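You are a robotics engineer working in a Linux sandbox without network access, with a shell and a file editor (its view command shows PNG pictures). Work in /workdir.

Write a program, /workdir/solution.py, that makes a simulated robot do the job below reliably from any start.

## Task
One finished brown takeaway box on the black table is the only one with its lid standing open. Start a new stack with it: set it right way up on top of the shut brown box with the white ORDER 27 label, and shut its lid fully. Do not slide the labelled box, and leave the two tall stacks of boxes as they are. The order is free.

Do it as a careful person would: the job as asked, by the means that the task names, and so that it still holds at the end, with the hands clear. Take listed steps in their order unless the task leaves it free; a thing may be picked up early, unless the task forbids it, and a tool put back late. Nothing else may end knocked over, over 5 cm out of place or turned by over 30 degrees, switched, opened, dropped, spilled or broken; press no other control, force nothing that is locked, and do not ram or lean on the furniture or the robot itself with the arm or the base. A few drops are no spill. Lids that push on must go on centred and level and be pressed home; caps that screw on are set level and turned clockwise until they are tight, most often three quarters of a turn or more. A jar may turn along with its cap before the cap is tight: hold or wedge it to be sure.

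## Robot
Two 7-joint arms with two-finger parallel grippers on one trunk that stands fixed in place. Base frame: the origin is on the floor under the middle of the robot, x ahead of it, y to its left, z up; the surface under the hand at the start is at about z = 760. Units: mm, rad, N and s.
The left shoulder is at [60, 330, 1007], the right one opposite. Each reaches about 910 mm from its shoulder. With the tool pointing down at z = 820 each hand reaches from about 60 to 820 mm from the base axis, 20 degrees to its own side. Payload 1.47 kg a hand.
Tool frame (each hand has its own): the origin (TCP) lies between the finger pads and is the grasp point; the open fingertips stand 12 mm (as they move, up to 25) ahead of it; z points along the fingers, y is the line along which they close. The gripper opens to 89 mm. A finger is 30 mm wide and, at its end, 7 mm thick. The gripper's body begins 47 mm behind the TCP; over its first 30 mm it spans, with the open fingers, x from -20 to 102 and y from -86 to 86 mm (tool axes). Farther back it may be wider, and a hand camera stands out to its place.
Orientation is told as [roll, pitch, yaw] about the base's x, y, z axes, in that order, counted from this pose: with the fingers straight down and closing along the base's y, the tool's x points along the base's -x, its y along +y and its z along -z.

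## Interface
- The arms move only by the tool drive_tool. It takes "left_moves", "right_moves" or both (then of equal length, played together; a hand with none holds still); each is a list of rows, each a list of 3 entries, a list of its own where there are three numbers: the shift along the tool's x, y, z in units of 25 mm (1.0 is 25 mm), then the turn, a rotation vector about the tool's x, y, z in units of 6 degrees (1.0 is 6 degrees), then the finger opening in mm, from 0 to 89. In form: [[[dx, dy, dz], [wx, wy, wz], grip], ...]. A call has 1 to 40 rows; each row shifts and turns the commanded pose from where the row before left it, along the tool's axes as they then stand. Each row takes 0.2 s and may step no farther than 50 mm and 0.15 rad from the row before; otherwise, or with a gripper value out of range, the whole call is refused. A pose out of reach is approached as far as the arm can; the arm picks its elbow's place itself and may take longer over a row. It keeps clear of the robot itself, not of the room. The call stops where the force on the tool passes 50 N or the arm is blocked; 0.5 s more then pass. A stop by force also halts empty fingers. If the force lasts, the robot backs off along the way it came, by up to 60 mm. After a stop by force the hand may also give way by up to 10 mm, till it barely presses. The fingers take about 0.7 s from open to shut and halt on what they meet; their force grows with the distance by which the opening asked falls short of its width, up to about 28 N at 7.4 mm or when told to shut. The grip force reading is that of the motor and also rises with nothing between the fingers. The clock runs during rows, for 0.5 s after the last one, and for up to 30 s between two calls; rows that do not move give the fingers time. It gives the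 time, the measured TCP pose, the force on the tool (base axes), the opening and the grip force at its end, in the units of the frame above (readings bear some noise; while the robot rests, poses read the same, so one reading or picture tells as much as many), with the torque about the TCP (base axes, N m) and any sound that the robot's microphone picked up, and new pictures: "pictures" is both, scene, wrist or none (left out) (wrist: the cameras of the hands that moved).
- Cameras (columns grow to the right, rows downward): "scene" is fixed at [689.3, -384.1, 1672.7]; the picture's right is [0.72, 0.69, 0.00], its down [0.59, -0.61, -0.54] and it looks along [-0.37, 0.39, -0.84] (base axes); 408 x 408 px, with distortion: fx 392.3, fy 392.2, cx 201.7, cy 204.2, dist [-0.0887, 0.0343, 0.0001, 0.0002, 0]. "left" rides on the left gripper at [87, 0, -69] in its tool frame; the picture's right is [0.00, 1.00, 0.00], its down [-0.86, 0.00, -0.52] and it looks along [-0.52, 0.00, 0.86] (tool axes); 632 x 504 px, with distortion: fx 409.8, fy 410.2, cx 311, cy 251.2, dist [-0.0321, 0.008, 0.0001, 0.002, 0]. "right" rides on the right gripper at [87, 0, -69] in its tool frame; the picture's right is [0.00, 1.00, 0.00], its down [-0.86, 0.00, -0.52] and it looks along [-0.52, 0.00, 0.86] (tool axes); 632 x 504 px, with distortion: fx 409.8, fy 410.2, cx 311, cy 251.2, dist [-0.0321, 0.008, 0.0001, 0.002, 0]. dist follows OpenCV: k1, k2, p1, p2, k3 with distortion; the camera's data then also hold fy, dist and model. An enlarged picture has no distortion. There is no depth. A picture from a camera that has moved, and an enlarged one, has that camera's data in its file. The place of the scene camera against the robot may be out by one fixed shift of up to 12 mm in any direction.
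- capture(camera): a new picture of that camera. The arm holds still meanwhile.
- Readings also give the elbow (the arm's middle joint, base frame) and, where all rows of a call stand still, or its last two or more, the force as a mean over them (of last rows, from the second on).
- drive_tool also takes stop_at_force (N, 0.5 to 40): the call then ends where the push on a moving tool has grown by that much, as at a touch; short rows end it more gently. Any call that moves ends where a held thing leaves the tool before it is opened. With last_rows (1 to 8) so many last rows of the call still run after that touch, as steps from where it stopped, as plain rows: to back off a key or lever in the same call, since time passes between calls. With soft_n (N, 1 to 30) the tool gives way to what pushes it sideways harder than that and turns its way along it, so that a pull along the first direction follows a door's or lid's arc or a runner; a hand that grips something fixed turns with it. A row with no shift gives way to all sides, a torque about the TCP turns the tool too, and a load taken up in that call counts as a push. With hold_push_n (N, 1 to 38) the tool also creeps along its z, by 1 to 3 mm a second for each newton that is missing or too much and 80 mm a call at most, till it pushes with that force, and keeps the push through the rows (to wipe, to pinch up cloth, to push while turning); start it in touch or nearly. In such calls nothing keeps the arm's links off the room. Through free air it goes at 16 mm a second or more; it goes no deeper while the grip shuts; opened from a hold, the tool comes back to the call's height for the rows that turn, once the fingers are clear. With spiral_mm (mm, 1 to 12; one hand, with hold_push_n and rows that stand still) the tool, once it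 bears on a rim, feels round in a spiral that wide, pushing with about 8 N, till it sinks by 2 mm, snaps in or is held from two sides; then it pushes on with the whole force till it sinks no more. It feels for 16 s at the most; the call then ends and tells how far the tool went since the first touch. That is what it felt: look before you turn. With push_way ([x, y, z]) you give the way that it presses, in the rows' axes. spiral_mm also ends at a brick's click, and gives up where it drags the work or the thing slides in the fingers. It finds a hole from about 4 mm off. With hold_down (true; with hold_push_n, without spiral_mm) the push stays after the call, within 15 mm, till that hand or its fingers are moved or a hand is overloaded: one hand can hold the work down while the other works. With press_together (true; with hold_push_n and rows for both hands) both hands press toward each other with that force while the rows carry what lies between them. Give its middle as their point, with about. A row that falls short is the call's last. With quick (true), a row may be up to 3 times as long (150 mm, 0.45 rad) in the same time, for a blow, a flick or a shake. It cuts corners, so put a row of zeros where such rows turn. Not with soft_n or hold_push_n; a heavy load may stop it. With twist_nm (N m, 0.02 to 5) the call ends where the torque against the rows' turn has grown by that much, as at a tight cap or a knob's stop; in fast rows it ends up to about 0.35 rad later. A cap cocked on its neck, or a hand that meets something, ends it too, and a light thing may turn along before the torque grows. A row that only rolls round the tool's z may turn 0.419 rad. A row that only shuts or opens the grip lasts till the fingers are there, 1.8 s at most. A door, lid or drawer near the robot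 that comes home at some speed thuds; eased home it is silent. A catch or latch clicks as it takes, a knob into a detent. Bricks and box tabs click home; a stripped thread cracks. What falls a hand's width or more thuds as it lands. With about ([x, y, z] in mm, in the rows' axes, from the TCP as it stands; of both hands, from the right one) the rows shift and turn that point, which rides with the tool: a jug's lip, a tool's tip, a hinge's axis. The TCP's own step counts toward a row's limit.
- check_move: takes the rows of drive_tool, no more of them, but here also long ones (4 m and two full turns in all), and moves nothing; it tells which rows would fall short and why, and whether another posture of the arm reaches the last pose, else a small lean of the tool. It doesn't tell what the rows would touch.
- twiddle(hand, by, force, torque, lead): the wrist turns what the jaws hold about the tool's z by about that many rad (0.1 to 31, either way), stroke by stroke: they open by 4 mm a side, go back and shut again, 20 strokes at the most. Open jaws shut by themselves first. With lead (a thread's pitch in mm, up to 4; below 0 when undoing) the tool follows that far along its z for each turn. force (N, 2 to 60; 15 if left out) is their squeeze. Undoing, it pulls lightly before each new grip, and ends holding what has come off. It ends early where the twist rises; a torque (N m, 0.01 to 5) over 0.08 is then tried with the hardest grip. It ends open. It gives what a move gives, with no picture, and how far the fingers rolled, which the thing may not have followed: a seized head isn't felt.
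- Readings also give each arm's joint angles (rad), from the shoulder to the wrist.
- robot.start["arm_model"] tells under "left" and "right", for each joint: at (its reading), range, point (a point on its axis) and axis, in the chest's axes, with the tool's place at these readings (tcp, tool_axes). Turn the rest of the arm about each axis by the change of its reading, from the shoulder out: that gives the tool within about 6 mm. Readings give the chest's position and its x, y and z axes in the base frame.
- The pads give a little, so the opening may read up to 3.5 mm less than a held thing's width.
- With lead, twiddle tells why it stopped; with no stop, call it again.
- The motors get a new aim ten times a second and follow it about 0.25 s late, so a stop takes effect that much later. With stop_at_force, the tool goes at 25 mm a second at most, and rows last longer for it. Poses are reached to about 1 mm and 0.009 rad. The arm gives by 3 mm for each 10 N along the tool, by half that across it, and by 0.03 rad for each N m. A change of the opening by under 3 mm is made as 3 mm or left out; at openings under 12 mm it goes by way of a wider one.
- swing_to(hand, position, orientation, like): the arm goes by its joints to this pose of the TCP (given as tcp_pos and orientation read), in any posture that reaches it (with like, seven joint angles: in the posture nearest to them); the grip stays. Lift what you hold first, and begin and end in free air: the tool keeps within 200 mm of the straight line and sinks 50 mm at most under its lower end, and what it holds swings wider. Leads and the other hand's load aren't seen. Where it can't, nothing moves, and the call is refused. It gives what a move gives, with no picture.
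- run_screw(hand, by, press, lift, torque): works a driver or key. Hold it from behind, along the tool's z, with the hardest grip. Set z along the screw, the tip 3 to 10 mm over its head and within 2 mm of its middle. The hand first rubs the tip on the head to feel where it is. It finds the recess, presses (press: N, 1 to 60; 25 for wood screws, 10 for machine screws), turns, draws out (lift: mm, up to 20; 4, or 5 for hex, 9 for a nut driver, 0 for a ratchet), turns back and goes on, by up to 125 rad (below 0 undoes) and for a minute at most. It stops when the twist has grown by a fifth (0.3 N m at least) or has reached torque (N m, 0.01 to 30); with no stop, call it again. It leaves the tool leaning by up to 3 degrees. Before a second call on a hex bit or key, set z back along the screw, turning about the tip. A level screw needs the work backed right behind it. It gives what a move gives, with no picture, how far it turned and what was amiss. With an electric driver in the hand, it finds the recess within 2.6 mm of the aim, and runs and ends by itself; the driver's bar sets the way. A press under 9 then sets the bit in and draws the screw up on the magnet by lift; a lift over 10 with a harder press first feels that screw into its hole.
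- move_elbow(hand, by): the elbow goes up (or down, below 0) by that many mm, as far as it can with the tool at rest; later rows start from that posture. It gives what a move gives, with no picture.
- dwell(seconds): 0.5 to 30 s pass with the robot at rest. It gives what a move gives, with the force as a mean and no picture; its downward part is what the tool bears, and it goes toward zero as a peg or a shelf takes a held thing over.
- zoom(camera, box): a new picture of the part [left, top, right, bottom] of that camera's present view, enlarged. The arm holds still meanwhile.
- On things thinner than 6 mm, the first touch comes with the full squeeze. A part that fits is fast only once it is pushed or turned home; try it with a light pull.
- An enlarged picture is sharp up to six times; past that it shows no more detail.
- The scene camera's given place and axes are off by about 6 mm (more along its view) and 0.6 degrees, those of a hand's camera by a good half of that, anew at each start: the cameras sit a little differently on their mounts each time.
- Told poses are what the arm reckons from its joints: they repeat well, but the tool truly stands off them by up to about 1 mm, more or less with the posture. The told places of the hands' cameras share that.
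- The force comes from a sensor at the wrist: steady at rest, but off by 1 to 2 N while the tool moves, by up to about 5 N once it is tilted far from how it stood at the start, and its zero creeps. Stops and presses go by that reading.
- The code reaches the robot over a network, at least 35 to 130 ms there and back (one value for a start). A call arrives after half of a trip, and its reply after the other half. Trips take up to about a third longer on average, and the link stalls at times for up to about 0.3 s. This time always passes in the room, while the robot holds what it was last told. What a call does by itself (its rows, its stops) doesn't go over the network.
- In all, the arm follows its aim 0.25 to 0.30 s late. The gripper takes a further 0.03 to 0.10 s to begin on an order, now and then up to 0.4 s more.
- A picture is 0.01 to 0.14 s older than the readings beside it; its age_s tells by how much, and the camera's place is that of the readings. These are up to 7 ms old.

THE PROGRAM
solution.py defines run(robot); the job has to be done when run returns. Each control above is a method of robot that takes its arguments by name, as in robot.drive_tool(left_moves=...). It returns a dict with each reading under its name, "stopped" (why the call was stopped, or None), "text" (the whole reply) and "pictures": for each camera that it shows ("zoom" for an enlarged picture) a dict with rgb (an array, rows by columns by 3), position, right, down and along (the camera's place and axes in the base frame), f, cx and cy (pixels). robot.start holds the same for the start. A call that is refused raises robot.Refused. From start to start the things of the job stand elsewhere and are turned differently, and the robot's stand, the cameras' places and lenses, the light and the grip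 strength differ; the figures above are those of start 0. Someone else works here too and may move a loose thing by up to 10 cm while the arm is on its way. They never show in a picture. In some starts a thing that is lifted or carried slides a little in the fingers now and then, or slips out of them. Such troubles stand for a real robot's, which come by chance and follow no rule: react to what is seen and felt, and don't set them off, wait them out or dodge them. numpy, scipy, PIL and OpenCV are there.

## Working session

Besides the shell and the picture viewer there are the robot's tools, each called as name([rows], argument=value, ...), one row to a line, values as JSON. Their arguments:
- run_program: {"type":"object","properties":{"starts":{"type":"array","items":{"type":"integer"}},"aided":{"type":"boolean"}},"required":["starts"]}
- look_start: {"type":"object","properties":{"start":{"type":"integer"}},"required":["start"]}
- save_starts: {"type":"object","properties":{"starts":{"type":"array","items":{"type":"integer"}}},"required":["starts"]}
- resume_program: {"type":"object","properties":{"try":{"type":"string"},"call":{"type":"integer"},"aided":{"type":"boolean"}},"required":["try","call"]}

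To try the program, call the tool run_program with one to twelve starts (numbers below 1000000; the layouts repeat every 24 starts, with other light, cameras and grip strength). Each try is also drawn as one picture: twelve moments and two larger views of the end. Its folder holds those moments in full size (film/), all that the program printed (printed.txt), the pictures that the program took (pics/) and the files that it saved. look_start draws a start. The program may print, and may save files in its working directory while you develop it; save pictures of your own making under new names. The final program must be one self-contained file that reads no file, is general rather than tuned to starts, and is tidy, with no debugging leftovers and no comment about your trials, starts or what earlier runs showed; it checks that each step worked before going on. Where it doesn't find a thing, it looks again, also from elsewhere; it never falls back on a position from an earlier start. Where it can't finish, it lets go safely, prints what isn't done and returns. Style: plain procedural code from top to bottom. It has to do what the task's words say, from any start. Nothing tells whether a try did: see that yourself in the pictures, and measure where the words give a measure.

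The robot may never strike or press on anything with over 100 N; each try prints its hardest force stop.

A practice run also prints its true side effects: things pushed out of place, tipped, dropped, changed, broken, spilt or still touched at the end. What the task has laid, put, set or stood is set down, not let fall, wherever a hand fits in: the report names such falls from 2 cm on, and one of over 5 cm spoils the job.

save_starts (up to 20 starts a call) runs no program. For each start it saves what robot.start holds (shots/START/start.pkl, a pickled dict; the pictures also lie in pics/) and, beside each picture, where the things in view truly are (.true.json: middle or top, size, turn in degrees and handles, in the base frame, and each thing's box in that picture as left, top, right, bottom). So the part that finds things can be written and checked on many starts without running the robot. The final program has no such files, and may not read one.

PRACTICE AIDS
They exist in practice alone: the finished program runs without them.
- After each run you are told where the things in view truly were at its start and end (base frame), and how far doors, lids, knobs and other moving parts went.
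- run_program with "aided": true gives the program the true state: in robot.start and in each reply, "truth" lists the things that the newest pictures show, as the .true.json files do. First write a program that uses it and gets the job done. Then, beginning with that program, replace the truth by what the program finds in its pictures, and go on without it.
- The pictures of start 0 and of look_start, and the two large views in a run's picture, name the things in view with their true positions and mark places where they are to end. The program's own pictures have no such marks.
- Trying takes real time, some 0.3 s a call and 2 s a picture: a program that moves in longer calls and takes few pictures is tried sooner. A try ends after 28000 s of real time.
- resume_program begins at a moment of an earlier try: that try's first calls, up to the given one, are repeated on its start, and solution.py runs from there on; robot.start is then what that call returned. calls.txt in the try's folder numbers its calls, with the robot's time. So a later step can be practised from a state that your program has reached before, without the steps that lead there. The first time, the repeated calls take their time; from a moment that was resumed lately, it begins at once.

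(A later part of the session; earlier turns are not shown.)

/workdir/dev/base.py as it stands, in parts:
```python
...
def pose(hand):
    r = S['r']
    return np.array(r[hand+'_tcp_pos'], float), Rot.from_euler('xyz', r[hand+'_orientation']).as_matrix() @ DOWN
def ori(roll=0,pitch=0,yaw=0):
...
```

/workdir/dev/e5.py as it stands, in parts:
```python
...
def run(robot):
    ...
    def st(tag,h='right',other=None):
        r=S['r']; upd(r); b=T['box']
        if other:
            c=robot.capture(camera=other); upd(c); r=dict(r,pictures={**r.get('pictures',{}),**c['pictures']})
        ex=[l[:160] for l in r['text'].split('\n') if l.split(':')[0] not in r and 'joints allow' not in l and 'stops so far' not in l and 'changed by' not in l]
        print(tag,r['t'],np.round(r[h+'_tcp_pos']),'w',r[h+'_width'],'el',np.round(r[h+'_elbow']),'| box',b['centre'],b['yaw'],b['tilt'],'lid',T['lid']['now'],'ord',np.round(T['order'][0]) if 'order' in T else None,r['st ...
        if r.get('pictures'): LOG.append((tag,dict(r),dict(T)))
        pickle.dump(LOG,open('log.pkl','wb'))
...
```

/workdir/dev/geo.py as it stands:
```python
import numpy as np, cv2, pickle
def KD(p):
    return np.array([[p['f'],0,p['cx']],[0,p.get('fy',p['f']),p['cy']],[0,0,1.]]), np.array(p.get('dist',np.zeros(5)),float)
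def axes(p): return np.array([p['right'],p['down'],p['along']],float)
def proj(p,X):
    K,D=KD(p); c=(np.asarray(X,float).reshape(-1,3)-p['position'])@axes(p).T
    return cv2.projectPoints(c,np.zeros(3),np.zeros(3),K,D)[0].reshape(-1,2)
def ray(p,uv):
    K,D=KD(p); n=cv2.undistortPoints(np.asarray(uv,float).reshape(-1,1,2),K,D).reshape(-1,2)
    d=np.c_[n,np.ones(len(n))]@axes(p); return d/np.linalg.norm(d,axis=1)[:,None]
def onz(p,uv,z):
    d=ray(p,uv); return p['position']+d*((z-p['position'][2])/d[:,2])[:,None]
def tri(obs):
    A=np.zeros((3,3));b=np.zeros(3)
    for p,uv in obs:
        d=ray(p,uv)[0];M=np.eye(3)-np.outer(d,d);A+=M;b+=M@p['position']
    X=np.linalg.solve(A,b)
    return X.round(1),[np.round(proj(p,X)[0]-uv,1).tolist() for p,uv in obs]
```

View /workdir/dev/v.png

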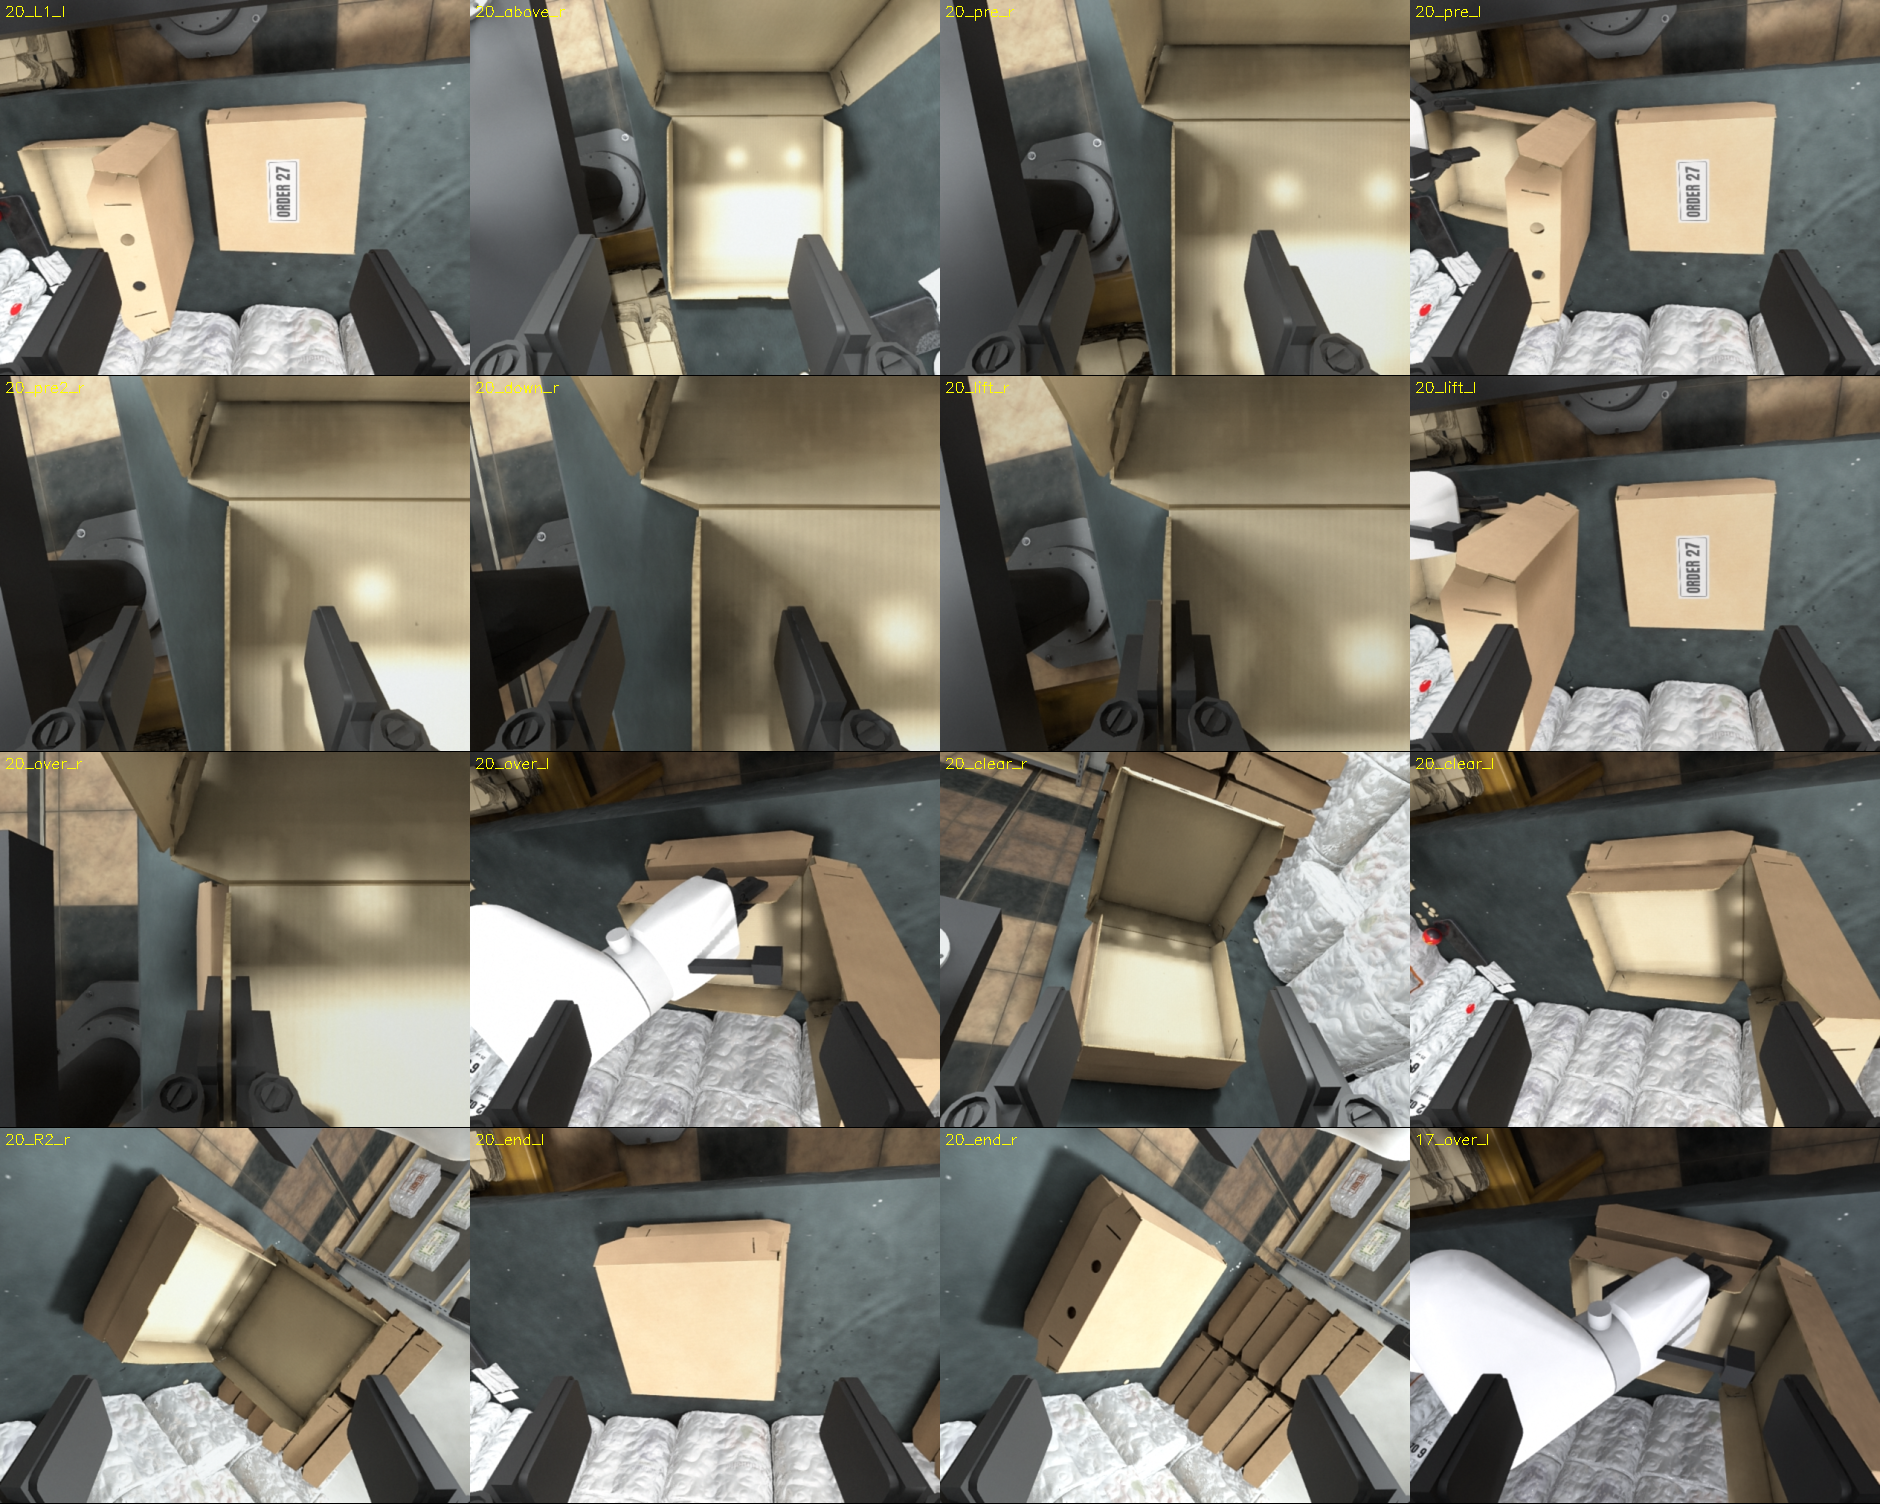

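```bash
cd /workdir; cat > dev/model0.py <<'E'
import numpy as np
from scipy.spatial.transform import Rotation as Rot
P0=dict(F=117,W=107,H=58,e1=100,h1=48,e2=91,a0=4,a1=234,Wt=113.5,B=63,
        wb=121,bb=12, bf=5,wf=122,f0=22,f1=212, ac=238,bc=24, fa=245,fb=4,fw=92,fc=22,fwc=118,bk=14)
def faces(P,lid):
    g=type('G',(),P)
    tray=[[(-g.F,-g.W,0),(117,-g.W,0),(117,g.W,0),(-g.F,g.W,0)],[(-g.F,-g.W,0),(-g.F,g.W,0),(-g.F,g.W,g.H),(-g.F,-g.W,g.H)]]
    wf=lambda b: g.Wt+(g.wf-g.Wt)*(g.B-b)/(g.B-g.bf)
    af=lambda b: g.a1+(g.fa-g.a1)*(g.B-b)/(g.B-g.fb)
    ab=lambda b: g.a0*b/g.B
    L=[[(g.a0,-g.Wt,g.B),(g.a0,g.Wt,g.B),(g.a1,g.Wt,g.B),(g.a1,-g.Wt,g.B)],
       [(0,-g.W,0),(0,g.W,0),(ab(g.bb),g.wb,g.bb),(g.a0,g.Wt,g.B),(g.a0,-g.Wt,g.B),(ab(g.bb),-g.wb,g.bb)],
       [(g.a1,-g.Wt,g.B),(g.a1,g.Wt,g.B),(af(g.fc),g.fwc,g.fc),(g.fa,g.fw,g.fb),(g.fa,-g.fw,g.fb),(af(g.fc),-g.fwc,g.fc)]]
    for s in (-1,1):
        tray.append([(-g.F,s*g.W,0),(117,s*g.W,0),(g.e1,s*g.W,g.h1),(g.e2,s*g.W,g.H),(-g.F,s*g.W,g.H)])
        L.append([(a,s*wf(b),b) for a,b in [(g.a0,g.B),(g.a1,g.B),(g.ac,g.bc),(g.f1,g.bf),(g.f0,g.bf),(ab(g.bk),g.bk)]])
    c,s=np.cos(np.radians(lid)),np.sin(np.radians(lid))
    out=[np.array(f,float) for f in tray]
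    for f in L:
        a,w,b=np.array(f,float).T
        out.append(np.c_[117-a*c+b*s,w,1+a*s+b*c])
    return out
E
cat > dev/ov.py <<'E'
import sys; sys.path.insert(0,'dev')
from geo import *; from model0 import *
def draw(p,c,yaw,lid,im,k,P=P0):
    R=Rot.from_euler('z',yaw,degrees=True).as_matrix()
    for f in faces(P,lid):
        X=f@R.T+c
        for i in range(len(X)):
            q=np.linspace(X[i],X[(i+1)%len(X)],30)
            q=q[((q-p['position'])@p['along'])>20]
            if len(q)<2: continue
            uv=proj(p,q); ok=(np.abs(uv-[316,252])<[420,350]).all(1)
            for u in (uv[ok]+.5)*k: cv2.circle(im,tuple(int(round(x*8)) for x in u-.5),8,(255,0,0),-1,cv2.LINE_AA,3)
if __name__=='__main__':
    P=[list(pickle.load(open(f'runs/004_start0/k0{i}_{h}.pkl','rb'))['pictures'].values())[0] for i,h in zip(range(1,6),['right']*3+['left']*2)]
    s=pickle.load(open('shots/0/start.pkl','rb'))['pictures']
    out=[]
    for p in [P[2],P[3],s['left'],s['right']]:
        k=1.5; im=cv2.resize(p['rgb'],None,fx=k,fy=k,interpolation=cv2.INTER_CUBIC)
        draw(p,[470,-131,760],90,98,im,k); draw(p,[450,230,760],-90,0,im,k); out.append(im[:620])
    cv2.imwrite('dev/v.png',np.vstack([np.hstack(out[:2]),np.hstack(out[2:])])[...,::-1])
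E
python3 dev/ov.py
```

```text
(no output)
```

View /workdir/dev/v.png

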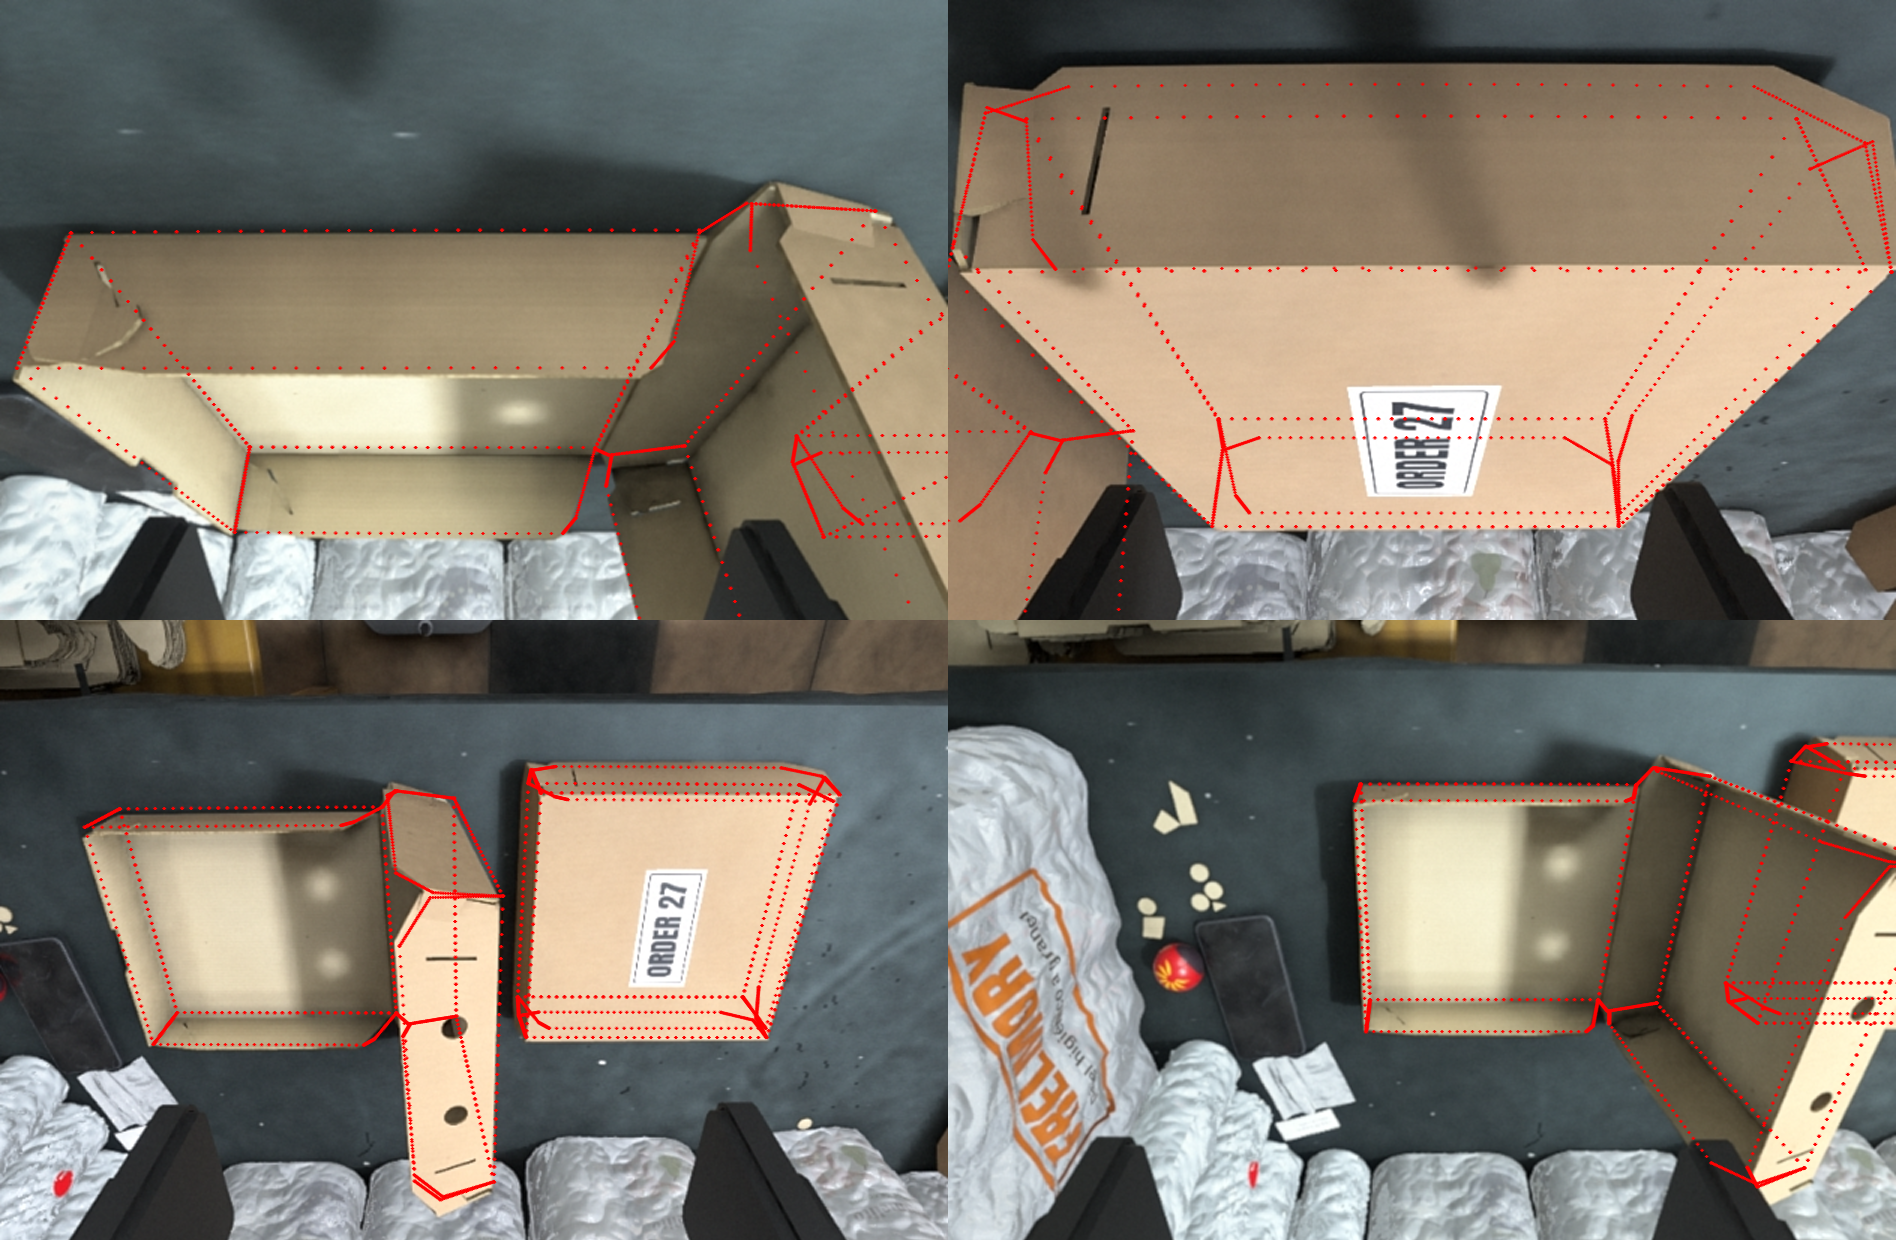

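```bash
cd /workdir; cat > dev/calib.py <<'E'
import sys; sys.path.insert(0,'dev')
import json,glob,pickle,cv2,numpy as np
from model0 import *
from geo import KD,axes
from scipy.ndimage import map_coordinates
def view(p):
    K,D=KD(p); rgb=cv2.GaussianBlur(cv2.undistort(p['rgb'],K,D).astype(np.float32),(0,0),0.7)
    return dict(K=K,R=axes(p),C=np.array(p['position']),rgb=rgb)
def proj(v,X):
    c=(X-v['C'])@v['R'].T; return (c/np.maximum(c[:,2:],1))@v['K'][:2].T, c[:,2]
def world(P,b):
    R=Rot.from_euler('z',b[1],degrees=True).as_matrix(); return [f@R.T+b[0] for f in faces(P,b[2])]
def hits(v,uv,F):
    d=np.c_[uv,np.ones(len(uv))]@np.linalg.inv(v['K']).T@v['R']; h=np.zeros(len(uv),bool)
    for f in F:
        q=f-v['C']; s=d@np.cross(q,np.roll(q,-1,0)).T; o=np.sign(np.cross(q[0],q[1])@q[2])
        h|=(s*o>=0).all(1)
    return h
def samples(F,cnt):
    X=[];T=[];k=0
    for f in F:
        for i in range(len(f)):
            a,b=f[i],f[(i+1)%len(f)]; n=cnt[k];k+=1; t=(np.arange(n)+.5)/n
            X.append(a+(b-a)*t[:,None]); T.append(np.tile((b-a)/np.linalg.norm(b-a),(n,1)))
    return np.vstack(X),np.vstack(T)
cnt=[max(2,int(np.linalg.norm(f[i]-f[(i+1)%len(f)])/10)) for f in faces(P0,0) for i in range(len(f))]
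data=[]
for s in range(24):
    d=pickle.load(open(f'shots/{s}/start.pkl','rb')); th=[]
    for c in ['scene','right','left']: th+=json.load(open(f'shots/{s}/pics/000_{c}.true.json'))['things']
    b=[t for t in th if t['name']=='takeaway box'][0]; c=np.array([b['centre'][0],round((b['centre'][1]+.5)/10)*10-.5,760.])
    o={12:(610,209,-75),17:(505,286,164),2:(523,256.5,86.5)}.get(s,(c[0]-20,c[1]+360.5,-90))
    B=[(c,90,98),(np.array([o[0],o[1],760.]),o[2],0)]
    for cam in ['right','left']: data.append((view(d['pictures'][cam]),B))
for f in glob.glob('runs/00[78]_*/log.pkl'):
    for tag,r,T in pickle.load(open(f,'rb')):
        if tag in('L1','R1','above','pre','pre2','clear','R2','end','R3','R4') and 'order' in T and T['box']['tilt']==0 and T['box']['centre'][2] in(789,853) and not ('007' in f and tag=='pre'):
            if '007_start12' in f: continue
            b=T['box']; B=[(np.array(b['centre'])-[0,0,29],b['yaw'],0 if tag in('end','R4') else 98),(np.r_[T['order'][0],760],T['order'][1],0)]
            for c,p in r['pictures'].items():
                if c!='scene' and not(tag=='pre' and c=='left'): data.append((view(p),B))
print(len(data))
P=dict(P0); P.update(wf=128,wb=128,fwc=125,Wt=115); keys=list(P)
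for it,rad in enumerate([10,8,6,5,5]):
    A=np.zeros((len(keys),)*2);g=np.zeros(len(keys));E=[]
    for v,B in data:
        FF=[world(P,b) for b in B]; allF=sum(FF,[])
        for b,F in zip(B,FF):
            X,T=samples(F,cnt); uv,z=proj(v,X); t=proj(v,X+T)[0]-uv; L=np.linalg.norm(t,axis=1); t/=L[:,None]+1e-9; n=t[:,::-1]*[1,-1]
            a,c=hits(v,uv+n*.7,allF),hits(v,uv-n*.7,allF); n[a]*=-1
            ok=(a!=c)&(z>30)&(uv>12).all(1)&(uv<[620,492]).all(1)&(L*z/410>.25)
            if ok.sum()<5: continue
            uv,n,t=uv[ok],n[ok],t[ok]; off=np.arange(-rad-2,rad+2.1,.5)
            q=(uv[:,None]+n[:,None]*off[None,:,None]).astype(np.float32)
            rgb=cv2.remap(v['rgb'],q[...,0],q[...,1],cv2.INTER_LINEAR,borderMode=cv2.BORDER_REPLICATE)
            w=np.log((rgb[...,0]+12)/(rgb[...,2]+12)); st=w[:,:-8]-w[:,8:]; j=st.argmax(1); e=off[4:-4][j]; wt=(st.max(1)>.15)/(1+(e/3)**2)*np.minimum(1,z[ok]/400)**2
            J=[]
            for k in keys:
                Q=dict(P);Q[k]+=1; J.append(((proj(v,samples(world(Q,b),cnt)[0][ok])[0]-uv)*n).sum(1))
            J=np.array(J).T; A+=J.T@(J*wt[:,None]); g+=J.T@(wt*e); E+=list(e[wt>0])
    dlt=np.linalg.solve(A+np.eye(len(keys))*15,g)
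    for k,x in zip(keys,dlt): P[k]+=x
    print(np.median(np.abs(E)),{k:round(float(x),1) for k,x in P.items()},flush=True)
pickle.dump(P,open('dev/P.pkl','wb'))
E
time python3 dev/calib.py
```

```text
110
2.5 {'F': 118.2, 'W': 108.2, 'H': 57.3, 'e1': 98.1, 'h1': 46.9, 'e2': 90.2, 'a0': 5.2, 'a1': 236.5, 'Wt': 115.5, 'B': 63.6, 'wb': 130.9, 'bb': 11.6, 'bf': 5.4, 'wf': 130.3, 'f0': 22.4, 'f1': 212.4, 'ac': 239.3, 'bc': 23.4, 'fa': 246.2, 'fb': 3.5, 'fw': 92.2, 'fc': 21.5, 'fwc': 126.3, 'bk': 13.4}
2.0 {'F': 118.8, 'W': 108.8, 'H': 56.9, 'e1': 97.1, 'h1': 46.4, 'e2': 89.7, 'a0': 5.9, 'a1': 237.9, 'Wt': 115.8, 'B': 63.8, 'wb': 132.5, 'bb': 11.4, 'bf': 5.4, 'wf': 131.1, 'f0': 23.0, 'f1': 212.7, 'ac': 240.7, 'bc': 22.8, 'fa': 246.7, 'fb': 3.3, 'fw': 92.3, 'fc': 21.4, 'fwc': 127.3, 'bk': 13.4}
2.0 {'F': 119.1, 'W': 109.0, 'H': 56.8, 'e1': 96.6, 'h1': 46.2, 'e2': 89.4, 'a0': 6.2, 'a1': 238.6, 'Wt': 115.8, 'B': 63.9, 'wb': 133.4, 'bb': 11.3, 'bf': 5.4, 'wf': 131.4, 'f0': 23.4, 'f1': 213.0, 'ac': 241.8, 'bc': 22.3, 'fa': 247.0, 'fb': 3.2, 'fw': 92.5, 'fc': 21.4, 'fwc': 127.9, 'bk': 13.5}
1.5 {'F': 119.3, 'W': 109.1, 'H': 56.8, 'e1': 96.4, 'h1': 46.1, 'e2': 89.1, 'a0': 6.3, 'a1': 239.1, 'Wt': 115.9, 'B': 63.9, 'wb': 133.9, 'bb': 11.3, 'bf': 5.4, 'wf': 131.5, 'f0': 23.9, 'f1': 213.1, 'ac': 242.9, 'bc': 22.0, 'fa': 247.1, 'fb': 3.1, 'fw': 92.6, 'fc': 21.4, 'fwc': 128.3, 'bk': 13.6}
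1.5 {'F': 119.4, 'W': 109.1, 'H': 56.8, 'e1': 96.2, 'h1': 46.0, 'e2': 88.9, 'a0': 6.4, 'a1': 239.4, 'Wt': 115.9, 'B': 63.9, 'wb': 134.1, 'bb': 11.4, 'bf': 5.4, 'wf': 131.6, 'f0': 24.3, 'f1': 213.3, 'ac': 243.6, 'bc': 21.8, 'fa': 247.2, 'fb': 3.0, 'fw': 92.7, 'fc': 21.4, 'fwc': 128.7, 'bk': 13.8}
real	0m29.982s
user	0m29.408s
sys	0m0.879s
```

```bash
cd /workdir; cat > dev/stat.py <<'E'
import sys; sys.path.insert(0,'dev')
src=open('dev/calib.py').read(); exec(src[:src.index("print(len(data))")])
P=pickle.load(open('dev/P.pkl','rb'))
for i,(v,B) in enumerate(data[:48]):
    rgb=v['rgb']; w=np.log((rgb[...,0]+12)/(rgb[...,2]+12)); lum=rgb.mean(2)
    m=np.zeros(w.shape,np.uint8)
    for b in B:
        for f in world(P,b): cv2.fillPoly(m,[proj(v,f)[0].round().astype(np.int32)],1)
    m=cv2.erode(m,np.ones((9,9),np.uint8))>0; m[330:]=0
    R=Rot.from_euler('z',B[1][1],degrees=True).as_matrix(); l=np.zeros(w.shape,np.uint8)
    cv2.fillPoly(l,[proj(v,np.array([[-18,-45,64],[18,-45,64],[18,45,64],[-18,45,64]])@R.T+B[1][0])[0].round().astype(np.int32)],1); l=l>0
    pk=w[440:,230:400]; ref=np.percentile(w,15)
    if i%2: m&=~(cv2.dilate(l.astype(np.uint8),np.ones((31,31),np.uint8))>0)
    print(i//2,'RL'[i%2],'ref %.2f'%ref,'card',(np.percentile(w[m],[2,10,50])-ref).round(2),'pack',(np.percentile(pk,[50,95])-ref).round(2),*(['label',(np.percentile(w[l],[50])-ref).round(2),np.percentile(lum[l],[5,75]).round()] if i%2 else []),end='\n' if i%2 else '  |  ')
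E
python3 dev/stat.py
```

```text
0 R ref -0.16 card [0.32 0.34 0.44] pack [0.1  0.12]  |  0 L ref -0.16 card [0.34 0.36 0.44] pack [0.11 0.14] label [0.15] [127. 254.]
1 R ref -0.05 card [0.06 0.33 0.42] pack [0.07 0.09]  |  1 L ref 0.01 card [0.35 0.37 0.45] pack [0.09 0.12] label [0.07] [102. 234.]
2 R ref -0.26 card [0.29 0.31 0.43] pack [0.1  0.14]  |  2 L ref -0.17 card [0.35 0.36 0.45] pack [0.11 0.44] label [0.16] [121. 250.]
3 R ref -0.20 card [0.18 0.35 0.44] pack [0.1  0.12]  |  3 L ref -0.17 card [0.35 0.37 0.47] pack [0.11 0.13] label [0.16] [100. 224.]
4 R ref -0.15 card [0.31 0.35 0.42] pack [0.08 0.14]  |  4 L ref -0.10 card [0.29 0.38 0.46] pack [0.08 0.1 ] label [0.09] [101. 254.]
5 R ref -0.01 card [0.19 0.24 0.43] pack [0.08 0.1 ]  |  5 L ref -0.03 card [0.33 0.35 0.43] pack [0.09 0.11] label [0.04] [106. 245.]
6 R ref -0.18 card [0.33 0.35 0.43] pack [0.08 0.11]  |  6 L ref -0.20 card [0.35 0.38 0.47] pack [0.11 0.15] label [0.18] [ 91. 231.]
7 R ref -0.09 card [0.29 0.32 0.42] pack [0.08 0.09]  |  7 L ref -0.11 card [0.35 0.38 0.45] pack [0.09 0.11] label [0.1] [108. 254.]
8 R ref -0.06 card [0.05 0.34 0.43] pack [0.09 0.12]  |  8 L ref 0.00 card [0.34 0.36 0.45] pack [0.1  0.13] label [0.06] [122. 238.]
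9 R ref -0.14 card [0.3  0.33 0.43] pack [0.09 0.14]  |  9 L ref -0.16 card [0.35 0.37 0.45] pack [0.1  0.13] label [0.11] [ 99. 212.]
10 R ref -0.04 card [0.34 0.36 0.44] pack [0.08 0.11]  |  10 L ref -0.07 card [0.35 0.37 0.46] pack [0.1  0.12] label [0.06] [ 98. 240.]
11 R ref -0.15 card [0.28 0.31 0.43] pack [0.09 0.1 ]  |  11 L ref -0.11 card [0.35 0.36 0.44] pack [0.1  0.12] label [0.1] [ 95. 229.]
12 R ref -0.06 card [0.14 0.34 0.44] pack [0.09 0.11]  |  12 L ref -0.05 card [0.35 0.37 0.46] pack [0.11 0.14] label [0.06] [ 91. 218.]
13 R ref -0.04 card [0.18 0.22 0.44] pack [0.08 0.1 ]  |  13 L ref 0.02 card [0.28 0.35 0.43] pack [0.09 0.12] label [0.05] [121. 242.]
14 R ref -0.04 card [0.32 0.34 0.42] pack [0.07 0.09]  |  14 L ref -0.14 card [0.35 0.37 0.45] pack [0.09 0.12] label [0.12] [111. 254.]
15 R ref 0.01 card [0.28 0.33 0.42] pack [0.08 0.1 ]  |  15 L ref 0.01 card [0.32 0.38 0.46] pack [0.1  0.13] label [0.06] [ 90. 241.]
16 R ref -0.03 card [0.27 0.29 0.43] pack [0.08 0.1 ]  |  16 L ref 0.03 card [0.33 0.35 0.42] pack [0.1  0.13] label [0.04] [ 99. 223.]
17 R ref -0.08 card [0.34 0.35 0.44] pack [0.09 0.11]  |  17 L ref -0.12 card [0.35 0.36 0.45] pack [0.1  0.44] label [0.11] [115. 254.]
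18 R ref -0.00 card [0.17 0.2  0.43] pack [0.08 0.11]  |  18 L ref -0.06 card [0.34 0.36 0.44] pack [0.11 0.17] label [0.06] [102. 226.]
19 R ref -0.09 card [0.09 0.34 0.44] pack [0.1  0.13]  |  19 L ref -0.06 card [0.35 0.37 0.46] pack [0.11 0.14] label [0.07] [102. 247.]
20 R ref -0.11 card [0.33 0.35 0.43] pack [0.08 0.09]  |  20 L ref -0.09 card [0.34 0.36 0.41] pack [0.09 0.11] label [0.1] [118. 234.]
21 R ref -0.12 card [0.1  0.34 0.43] pack [0.08 0.1 ]  |  21 L ref -0.15 card [0.35 0.37 0.46] pack [0.1  0.11] label [0.11] [ 74. 206.]
22 R ref -0.09 card [0.33 0.35 0.42] pack [0.08 0.09]  |  22 L ref -0.11 card [0.34 0.36 0.45] pack [0.09 0.45] label [0.1] [108. 246.]
23 R ref -0.06 card [0.11 0.33 0.42] pack [0.09 0.11]  |  23 L ref -0.04 card [0.35 0.37 0.45] pack [0.1  0.44] label [0.06] [110. 254.]
```

```bash
cd /workdir; cat > dev/main.py <<'E'
"""Set the open takeaway box on the labelled box and shut its lid.

The right hand pinches the tray's side wall and carries the box while the left hand watches.
The left hand then pushes the lid shut while the right hand watches.  Both boxes are found by
fitting the outline of a card model to the pictures of the hands' cameras.

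A box is a dict: "at" (the middle of the tray's underside), "axes" (x toward the hinge, z up)
and "lid" (the angle by which it is open).  A tool pose is a pair of position and axes.
Units are mm and degrees.
"""
import cv2
import numpy as np
from scipy.ndimage import maximum_filter
from scipy.spatial.transform import Rotation

TABLE_Z = 760.0
BOX_HEIGHT = 64.0
STACK_Z = TABLE_Z + BOX_HEIGHT
CARRY_Z = STACK_Z + 28.0
LID_OPEN = 98.0
HINGE = np.array([117.0, 0.0, 1.0])
TOP_MIDDLE = np.array([-5.5, 0.0, BOX_HEIGHT])
UP = np.array([0.0, 0.0, 1.0])

TOOL_DOWN = np.diag([-1.0, 1.0, -1.0])
CAMERA_AT = np.array([87.0, 0.0, -69.0])
CAMERA_ALONG = np.array([-0.518, 0.0, 0.855])
FINGERTIP = 25.0

readings = {}


class Unfinished(Exception):
    """The job cannot be taken any further."""


# ---------------------------------------------------------------- the box's shape

def turn(axes, angles):
    return Rotation.from_euler(axes, angles, degrees=True).as_matrix()


def both_sides(half):
    """A face across the box, from the corners of its left half."""
    return half + [(x, -y, z) for x, y, z in reversed(half)]


def with_mirror(face):
    return [face, [(x, -y, z) for x, y, z in face]]


TRAY = [both_sides([(-118.5, 108.5, 0), (117, 108.5, 0)]),
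        both_sides([(-118.5, 108.5, 0), (-118.5, 108.5, 57)]),
        *with_mirror([(-118.5, 108.5, 0), (117, 108.5, 0), (96, 108.5, 46), (89, 108.5, 57),
                      (-118.5, 108.5, 57)])]
LID = [both_sides([(110.5, 115.5, 64.5), (-122, 115.5, 64.5)]),
       both_sides([(117, 108.5, 1), (115.8, 133, 12.5), (110.5, 115.5, 64.5)]),
       both_sides([(-122, 115.5, 64.5), (-127.6, 128, 22.5), (-130, 93, 4)]),
       *with_mirror([(110.5, 115.5, 64.5), (-122, 115.5, 64.5), (-126, 126.5, 23),
                     (-96, 131, 6), (93, 131, 6), (115.6, 128.7, 15)])]
FACES = np.array([face + face[-1:] * (6 - len(face)) for face in TRAY + LID], float)
FACE_ON_LID = (np.arange(len(FACES)) >= len(TRAY))[:, None]


def edge_samples():
    """Points along all edges, the edges' directions, and whether they belong to the lid."""
    edges = {}
    for number, face in enumerate(TRAY + LID):
        for ends in zip(face, face[1:] + face[:1]):
            edges[tuple(sorted(ends))] = number >= len(TRAY)
    points, ways, on_lid = [], [], []
    for (start, end), lid in edges.items():
        span = np.subtract(end, start)
        count = max(2, int(np.linalg.norm(span) / 8))
        points += [start + span * (k + 0.5) / count for k in range(count)]
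        ways += [span / np.linalg.norm(span)] * count
        on_lid += [lid] * count
    return np.array(points), np.array(ways), np.array(on_lid)


EDGE_POINTS, EDGE_WAYS, EDGE_ON_LID = edge_samples()
LABEL_POINTS = np.array([(x, y, 0) for x in range(-16, 17, 4)
                         for y in range(-44, 45, 4)]) + TOP_MIDDLE


def new_box(at, heading, lid):
    return {"at": np.array(at, float), "axes": turn("z", heading), "lid": lid}


def heading_of(box):
    return np.degrees(np.arctan2(box["axes"][1, 0], box["axes"][0, 0]))


def tilt_of(box):
    return np.degrees(np.arccos(min(1.0, box["axes"][2, 2])))


def placed(box, points, on_lid=False):
    """Points given on the shut box, in the base frame."""
    swung = (points - HINGE) @ turn("y", box["lid"]).T + HINGE
    return np.where(np.asarray(on_lid)[..., None], swung, points) @ box["axes"].T + box["at"]


# ---------------------------------------------------------------- pictures

def tool_pose(hand):
    angles = np.degrees(readings[hand + "_orientation"])
    return np.array(readings[hand + "_tcp_pos"], float), turn("xyz", angles) @ TOOL_DOWN


def robot_spheres(camera):
    """Middles and radii of spheres that cover what a hand's camera can see of the robot."""
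    spheres = []
    for hand in ("left", "right"):
        at, axes = tool_pose(hand)
        half = readings[hand + "_width"] / 2
        parts = [((0, side * (half + out), z), radius) for side in (-1, 1)
                 for out, z, radius in ((4, 10, 15), (8, -4, 18), (12, -18, 20), (22, -34, 22))]
        if hand != camera:
            parts += [((0, 0, z), 62) for z in range(-85, -270, -30)] + [(CAMERA_AT, 32)]
            forearm = np.linspace(at - 250 * axes[:, 2], readings[hand + "_elbow"], 10)
            spheres += [(middle, 65) for middle in forearm]
        spheres += [(at + axes @ middle, radius) for middle, radius in parts]
    return spheres


def project(view, points):
    local = (points - view["at"]) @ view["axes"].T
    depth = local[..., 2]
    return (local / np.maximum(depth, 1.0)[..., None]) @ view["lens"][:2].T, depth


def sample(image, pixels):
    """The image's values at these pixels, and zero outside of it."""
    grid = pixels.reshape(-1, pixels.shape[-2], 2).astype(np.float32)
    return cv2.remap(image, grid, None, cv2.INTER_LINEAR).reshape(pixels.shape[:-1])


def make_view(camera, picture):
    """An undistorted picture as maps: how warm its colour is, what is card, what is in sight."""
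    lens = np.array([[picture["f"], 0, picture["cx"]],
                     [0, picture.get("fy", picture["f"]), picture["cy"]], [0, 0, 1]], float)
    rgb = cv2.undistort(picture["rgb"], lens, np.array(picture.get("dist", [0] * 5), float))
    rgb = cv2.GaussianBlur(rgb.astype(np.float32), (0, 0), 0.8)
    view = {"lens": lens, "at": np.array(picture["position"], float), "grey": rgb.mean(axis=2),
            "axes": np.array([picture["right"], picture["down"], picture["along"]], float),
            "warm": np.log((rgb[..., 0] + 12) / (rgb[..., 2] + 12)),
            "clear": np.zeros(rgb.shape[:2], np.float32)}
    view["clear"][6:-6, 6:-6] = 1
    for middle, radius in robot_spheres(camera):
        pixel, depth = project(view, middle)
        if depth > radius + 10:
            size = lens[0, 0] * radius * np.linalg.norm(middle - view["at"]) / depth ** 2
            cv2.circle(view["clear"], (int(pixel[0]), int(pixel[1])), int(size), 0, -1)
    table_warm = float(np.percentile(view["warm"], 12))
    view["card"] = np.clip((view["warm"] - table_warm - 0.25) / 0.08, -1, 1) * view["clear"]
    return view


def look(robot):
    return [make_view(hand, robot.capture(camera=hand)["pictures"][hand])
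            for hand in ("left", "right")]


# ---------------------------------------------------------------- fitting a box to pictures

# How far a fit may stray: along the box's x, y, z, about them, and in the lid's angle.
ON_A_LEVEL = np.array([40, 40, 0.01, 0.01, 0.01, 15, 0.01])
ANY_WAY = np.array([40, 40, 12, 5, 5, 15, 4])
IN_THE_GRIP = np.array([10, 2, 8, 2, 8, 1.5, 1])
WIDE = (35, 28, 20, 14, 10, 7, 5)
NARROW = (16, 12, 8, 6, 5)


def covered(view, pixels, boxes):
    """Which of the pixels show one of the boxes."""
    corners = np.concatenate([placed(box, FACES, FACE_ON_LID) for box in boxes]) - view["at"]
    walls = np.cross(corners, np.roll(corners, -1, axis=1))
    walls *= np.sign(np.sum(walls[:, 0] * corners[:, 2], axis=1))[:, None, None]
    rays = np.c_[pixels, np.ones(len(pixels))] @ np.linalg.inv(view["lens"]).T @ view["axes"]
    return (walls @ rays.T >= -1e-6).all(axis=1).any(axis=0)


def match_outline(view, box, others, reach):
    """For each point of the box's outline: the gap to the nearest rim of card in the picture
    (nan if there is none), and how that gap shrinks as the box or its lid is moved."""
    points = placed(box, EDGE_POINTS, EDGE_ON_LID)
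    pixels, depth = project(view, points)
    scale = view["lens"][0, 0] / np.maximum(depth, 1.0)
    along = project(view, placed(box, EDGE_POINTS + EDGE_WAYS, EDGE_ON_LID))[0] - pixels
    length = np.linalg.norm(along, axis=1)
    along /= length[:, None] + 1e-9
    outward = along[:, ::-1] * [1, -1]
    front, back = (covered(view, pixels + side * outward, [box] + others) for side in (0.7, -0.7))
    outward[front] *= -1
    use = (front != back) & (depth > 40) & (length > 0.25 * scale)
    use &= sample(view["clear"], pixels) > 0.99
    if not use.any():
        return np.zeros(0), np.zeros((0, 7))
    points, pixels, scale, along, outward = (a[use] for a in (points, pixels, scale, along, outward))

    widest = int(min(70, reach * scale.max())) + 3
    offsets = np.arange(-widest, widest + 1)
    line = pixels[:, None] + outward[:, None] * offsets[:, None]
    profile = np.mean([sample(view["warm"], line + k * along[:, None]) for k in (-3, 0, 3)], axis=0)
    clear = sample(view["clear"], line) > 0.99
    fall = (profile[:, :-4] - profile[:, 4:]) * clear[:, :-4] * clear[:, 4:]
    gaps = offsets[2:-2] / scale[:, None]
    worth = np.where((fall > 0.12) & (np.abs(gaps) <= reach), fall / (1 + (gaps / reach) ** 2), 0)
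    gaps = np.where(worth.max(axis=1) > 0, gaps[np.arange(len(gaps)), worth.argmax(axis=1)], np.nan)

    slant = np.sum(outward * (pixels - view["lens"][:2, 2]), axis=1) / view["lens"][0, 0]
    pull = np.c_[outward, -slant] @ view["axes"] @ box["axes"]
    local = (points - box["at"]) @ box["axes"]
    by_lid = np.cross(local - HINGE, pull)[:, 1] * EDGE_ON_LID[use]
    return gaps, np.c_[pull, np.radians(np.c_[np.cross(local, pull), by_lid])]


def fit(box, views, others, slack, reaches):
    """Move the box till its outline lies on the pictures' rims.  The result also tells how many
    points of the outline were "seen" there, and what "share" of the outline these are."""
    moved = np.zeros(7)
    for reach in reaches:
        matches = [match_outline(view, box, others, reach) for view in views]
        gaps, rates = (np.concatenate(part) for part in zip(*matches))
        outline, found = len(gaps), ~np.isnan(gaps)
        gaps, rates, step = gaps[found], rates[found], np.zeros(7)
        for _ in range(3):
            weighted = rates.T / (1 + ((gaps - rates @ step) / (0.4 * reach)) ** 2) / 6.0 ** 2
            step = np.linalg.solve(weighted @ rates + np.diag(slack ** -2),
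                                   weighted @ gaps - moved / slack ** 2)
        moved += step
        box = {"at": box["at"] + box["axes"] @ step[:3], "lid": box["lid"] + step[6],
               "axes": box["axes"] @ Rotation.from_rotvec(step[3:6], degrees=True).as_matrix()}
    seen = int(np.sum(np.abs(gaps - rates @ step) < 3.5))
    return {**box, "seen": seen, "share": seen / max(outline, 1)}


def merit(box):
    return box["seen"] * box["share"]


def is_seen(box):
    return box["seen"] >= 60 and box["share"] >= 0.55


def apart(box, other):
    """The farthest that a corner of the one tray is from that of the other."""
    return np.linalg.norm(placed(box, FACES[0]) - placed(other, FACES[0]), axis=1).max()


# ---------------------------------------------------------------- searching the table

CELL = 10.0
MARGIN = 32
GRID = np.stack(np.meshgrid(np.arange(-20, 1130, CELL), np.arange(-720, 810, CELL),
                            np.arange(TABLE_Z, TABLE_Z + 400, CELL), indexing="ij"), axis=-1)
HEADINGS = np.arange(0, 360, 10)
INNER_POINTS = (EDGE_POINTS - [0, 0, 32]) * [0.93, 0.92, 0.85] + [0, 0, 32]


def card_grid(views):
    """For each cell above the table: how clearly the pictures show card in its direction."""
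    grid = np.zeros(GRID.shape[:3], np.float32)
    for view in views:
        pixels, depth = project(view, GRID)
        card = sample(view["card"], pixels) * (depth > 40)
        grid += np.minimum(card, 2 * card)
    return grid


def likely_poses(grid, shape, count, labelled=False):
    """The places and headings at which a box in this attitude lies best within card."""
    points = placed(shape, INNER_POINTS, EDGE_ON_LID)[::3]
    signs = np.ones(len(points))
    if labelled:
        label = placed(shape, LABEL_POINTS)[::5]
        points, signs = np.r_[points, label], np.r_[signs, -np.ones(len(label))]
    rows, columns = np.subtract(grid.shape[:2], 2 * MARGIN)
    scores = np.zeros((len(HEADINGS), rows, columns), np.float32)
    for score, heading in zip(scores, HEADINGS):
        cells = np.rint((points @ turn("z", heading).T - TABLE_Z * UP) / CELL).astype(int)
        cells = np.clip(cells + [MARGIN, MARGIN, 0], 0, [2 * MARGIN, 2 * MARGIN, grid.shape[2] - 1])
        for (i, j, k), sign in zip(cells, signs):
            score += sign * grid[i:i + rows, j:j + columns, k]
    peaks = np.argwhere(scores == maximum_filter(scores, (5, 7, 7), mode="wrap"))
    best = peaks[np.argsort(-scores[tuple(peaks.T)])[:count]]
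    return [{"at": np.r_[GRID[i + MARGIN, j + MARGIN, 0, :2], shape["at"][2]], "lid": shape["lid"],
             "axes": turn("z", HEADINGS[k]) @ shape["axes"]} for k, i, j in best]


def shows_label(view, box):
    """Whether the middle of the box's top is white with dark print on it."""
    pixels = project(view, placed(box, LABEL_POINTS))[0]
    grey = sample(view["grey"], pixels)
    white = np.percentile(grey, 80)
    return (np.mean(sample(view["card"], pixels) < 0) > 0.7 and white > 120
            and 0.08 < np.mean(grey < 0.7 * white) < 0.6)


def search_order_box(views):
    guesses = likely_poses(card_grid(views), new_box(TABLE_Z * UP, 0, 0.0), 6, labelled=True)
    fits = [fit(guess, views, [], ON_A_LEVEL, WIDE) for guess in guesses]
    fits = [box for box in fits if box["seen"] >= 50 and box["share"] >= 0.4
            and any(shows_label(view, box) for view in views)]
    return max(fits, key=merit, default=None)


def resting_shapes():
    """The ways in which the box can rest: level and open first, then leaning or shut."""
    level = [new_box(z * UP, 0, LID_OPEN) for z in (TABLE_Z, STACK_Z)]
    unusual = [new_box(z * UP, 0, lid) for z in (TABLE_Z, STACK_Z) for lid in (0.0, 45.0, 70.0)]
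    for lean in ((0, -12), (0, -22), (0, 14), (0, 28), (16, 0), (-16, 0),
                 (12, -12), (-12, -12), (12, 12), (-12, 12)):
        shape = {"at": np.zeros(3), "axes": turn("xy", lean), "lid": LID_OPEN}
        shape["at"][2] = TABLE_Z - placed(shape, FACES, FACE_ON_LID)[..., 2].min()
        unusual.append(shape)
    return level, unusual


def levelled(box):
    """The box set exactly level, if it rests on the table or at the height of the stack."""
    for z in (TABLE_Z, STACK_Z):
        if tilt_of(box) < 3.5 and abs(box["at"][2] - z) < 9:
            return {**box, **new_box([*box["at"][:2], z], heading_of(box), box["lid"])}
    return box


def search_takeaway_box(views, order, expected=None):
    fits = [fit(expected, views, [order], ANY_WAY, WIDE)] if expected else []
    grid = card_grid(views)
    for shapes, count in zip(resting_shapes(), (4, 2)):
        for guess in [pose for shape in shapes for pose in likely_poses(grid, shape, count)]:
            fits.append(fit(guess, views, [order], ANY_WAY, WIDE))
        best = max((box for box in fits if np.linalg.norm(box["at"] - order["at"]) > 45), key=merit)
        best = fit(best, views, [order], ANY_WAY, NARROW)
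        if is_seen(best) and best["share"] > 0.7:
            break
    return levelled(best) if is_seen(best) else None
E
cat > dev/t2.py <<'E'
import sys,pickle,json,time; sys.path.insert(0,'dev')
from main import *
for s in range(24):
    d=pickle.load(open(f'shots/{s}/start.pkl','rb')); th=[]
    for c in ['scene','right','left']: th+=json.load(open(f'shots/{s}/pics/000_{c}.true.json'))['things']
    b=[t for t in th if t['name']=='takeaway box'][0]; c=np.array(b['centre'])-[0,0,29]
    o={12:(610,209,-75),17:(505,286,164),2:(523,256.5,86.5)}.get(s,(c[0]-20,c[1]+360.5,-90))
    readings.update(d); t=time.time()
    V=[make_view(h,d['pictures'][h]) for h in('left','right')]
    O=search_order_box(V)
    if O is None: print(s,'no order'); continue
    B=search_takeaway_box(V,O)
    if B is None: print(s,'no box'); continue
    O2=fit(O,V,[B],ON_A_LEVEL,NARROW); Ot=new_box([o[0],o[1],760],o[2],0)
    print(s,'order',(placed(O2,TOP_MIDDLE)-placed(Ot,TOP_MIDDLE))[:2].round(1),round((heading_of(O2)-o[2]+90)%360-90,1),O['seen'],round(O['share'],2),round(O2['share'],2),'| box',(B['at']-c).round(1),round(heading_of(B),1),round(tilt_of(B),1),round(B['lid'],1),B['seen'],round(B['share'],2),'t %.1f'%(time.time()-t))
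E
python3 dev/t2.py
```

```text
Traceback (most recent call last):
  File "/workdir/dev/t2.py", line 12, in <module>
    B=search_takeaway_box(V,O)
  File "/workdir/dev/main.py", line 334, in search_takeaway_box
    fits.append(fit(guess, views, [order], ANY_WAY, WIDE))
                ~~~^^^^^^^^^^^^^^^^^^^^^^^^^^^^^^^^^^^^^^
  File "/workdir/dev/main.py", line 230, in fit
    step = np.linalg.solve(weighted @ rates + np.diag(slack ** -2),
                                                      ~~~~~~^^~~~
ValueError: Integers to negative integer powers are not allowed.
```

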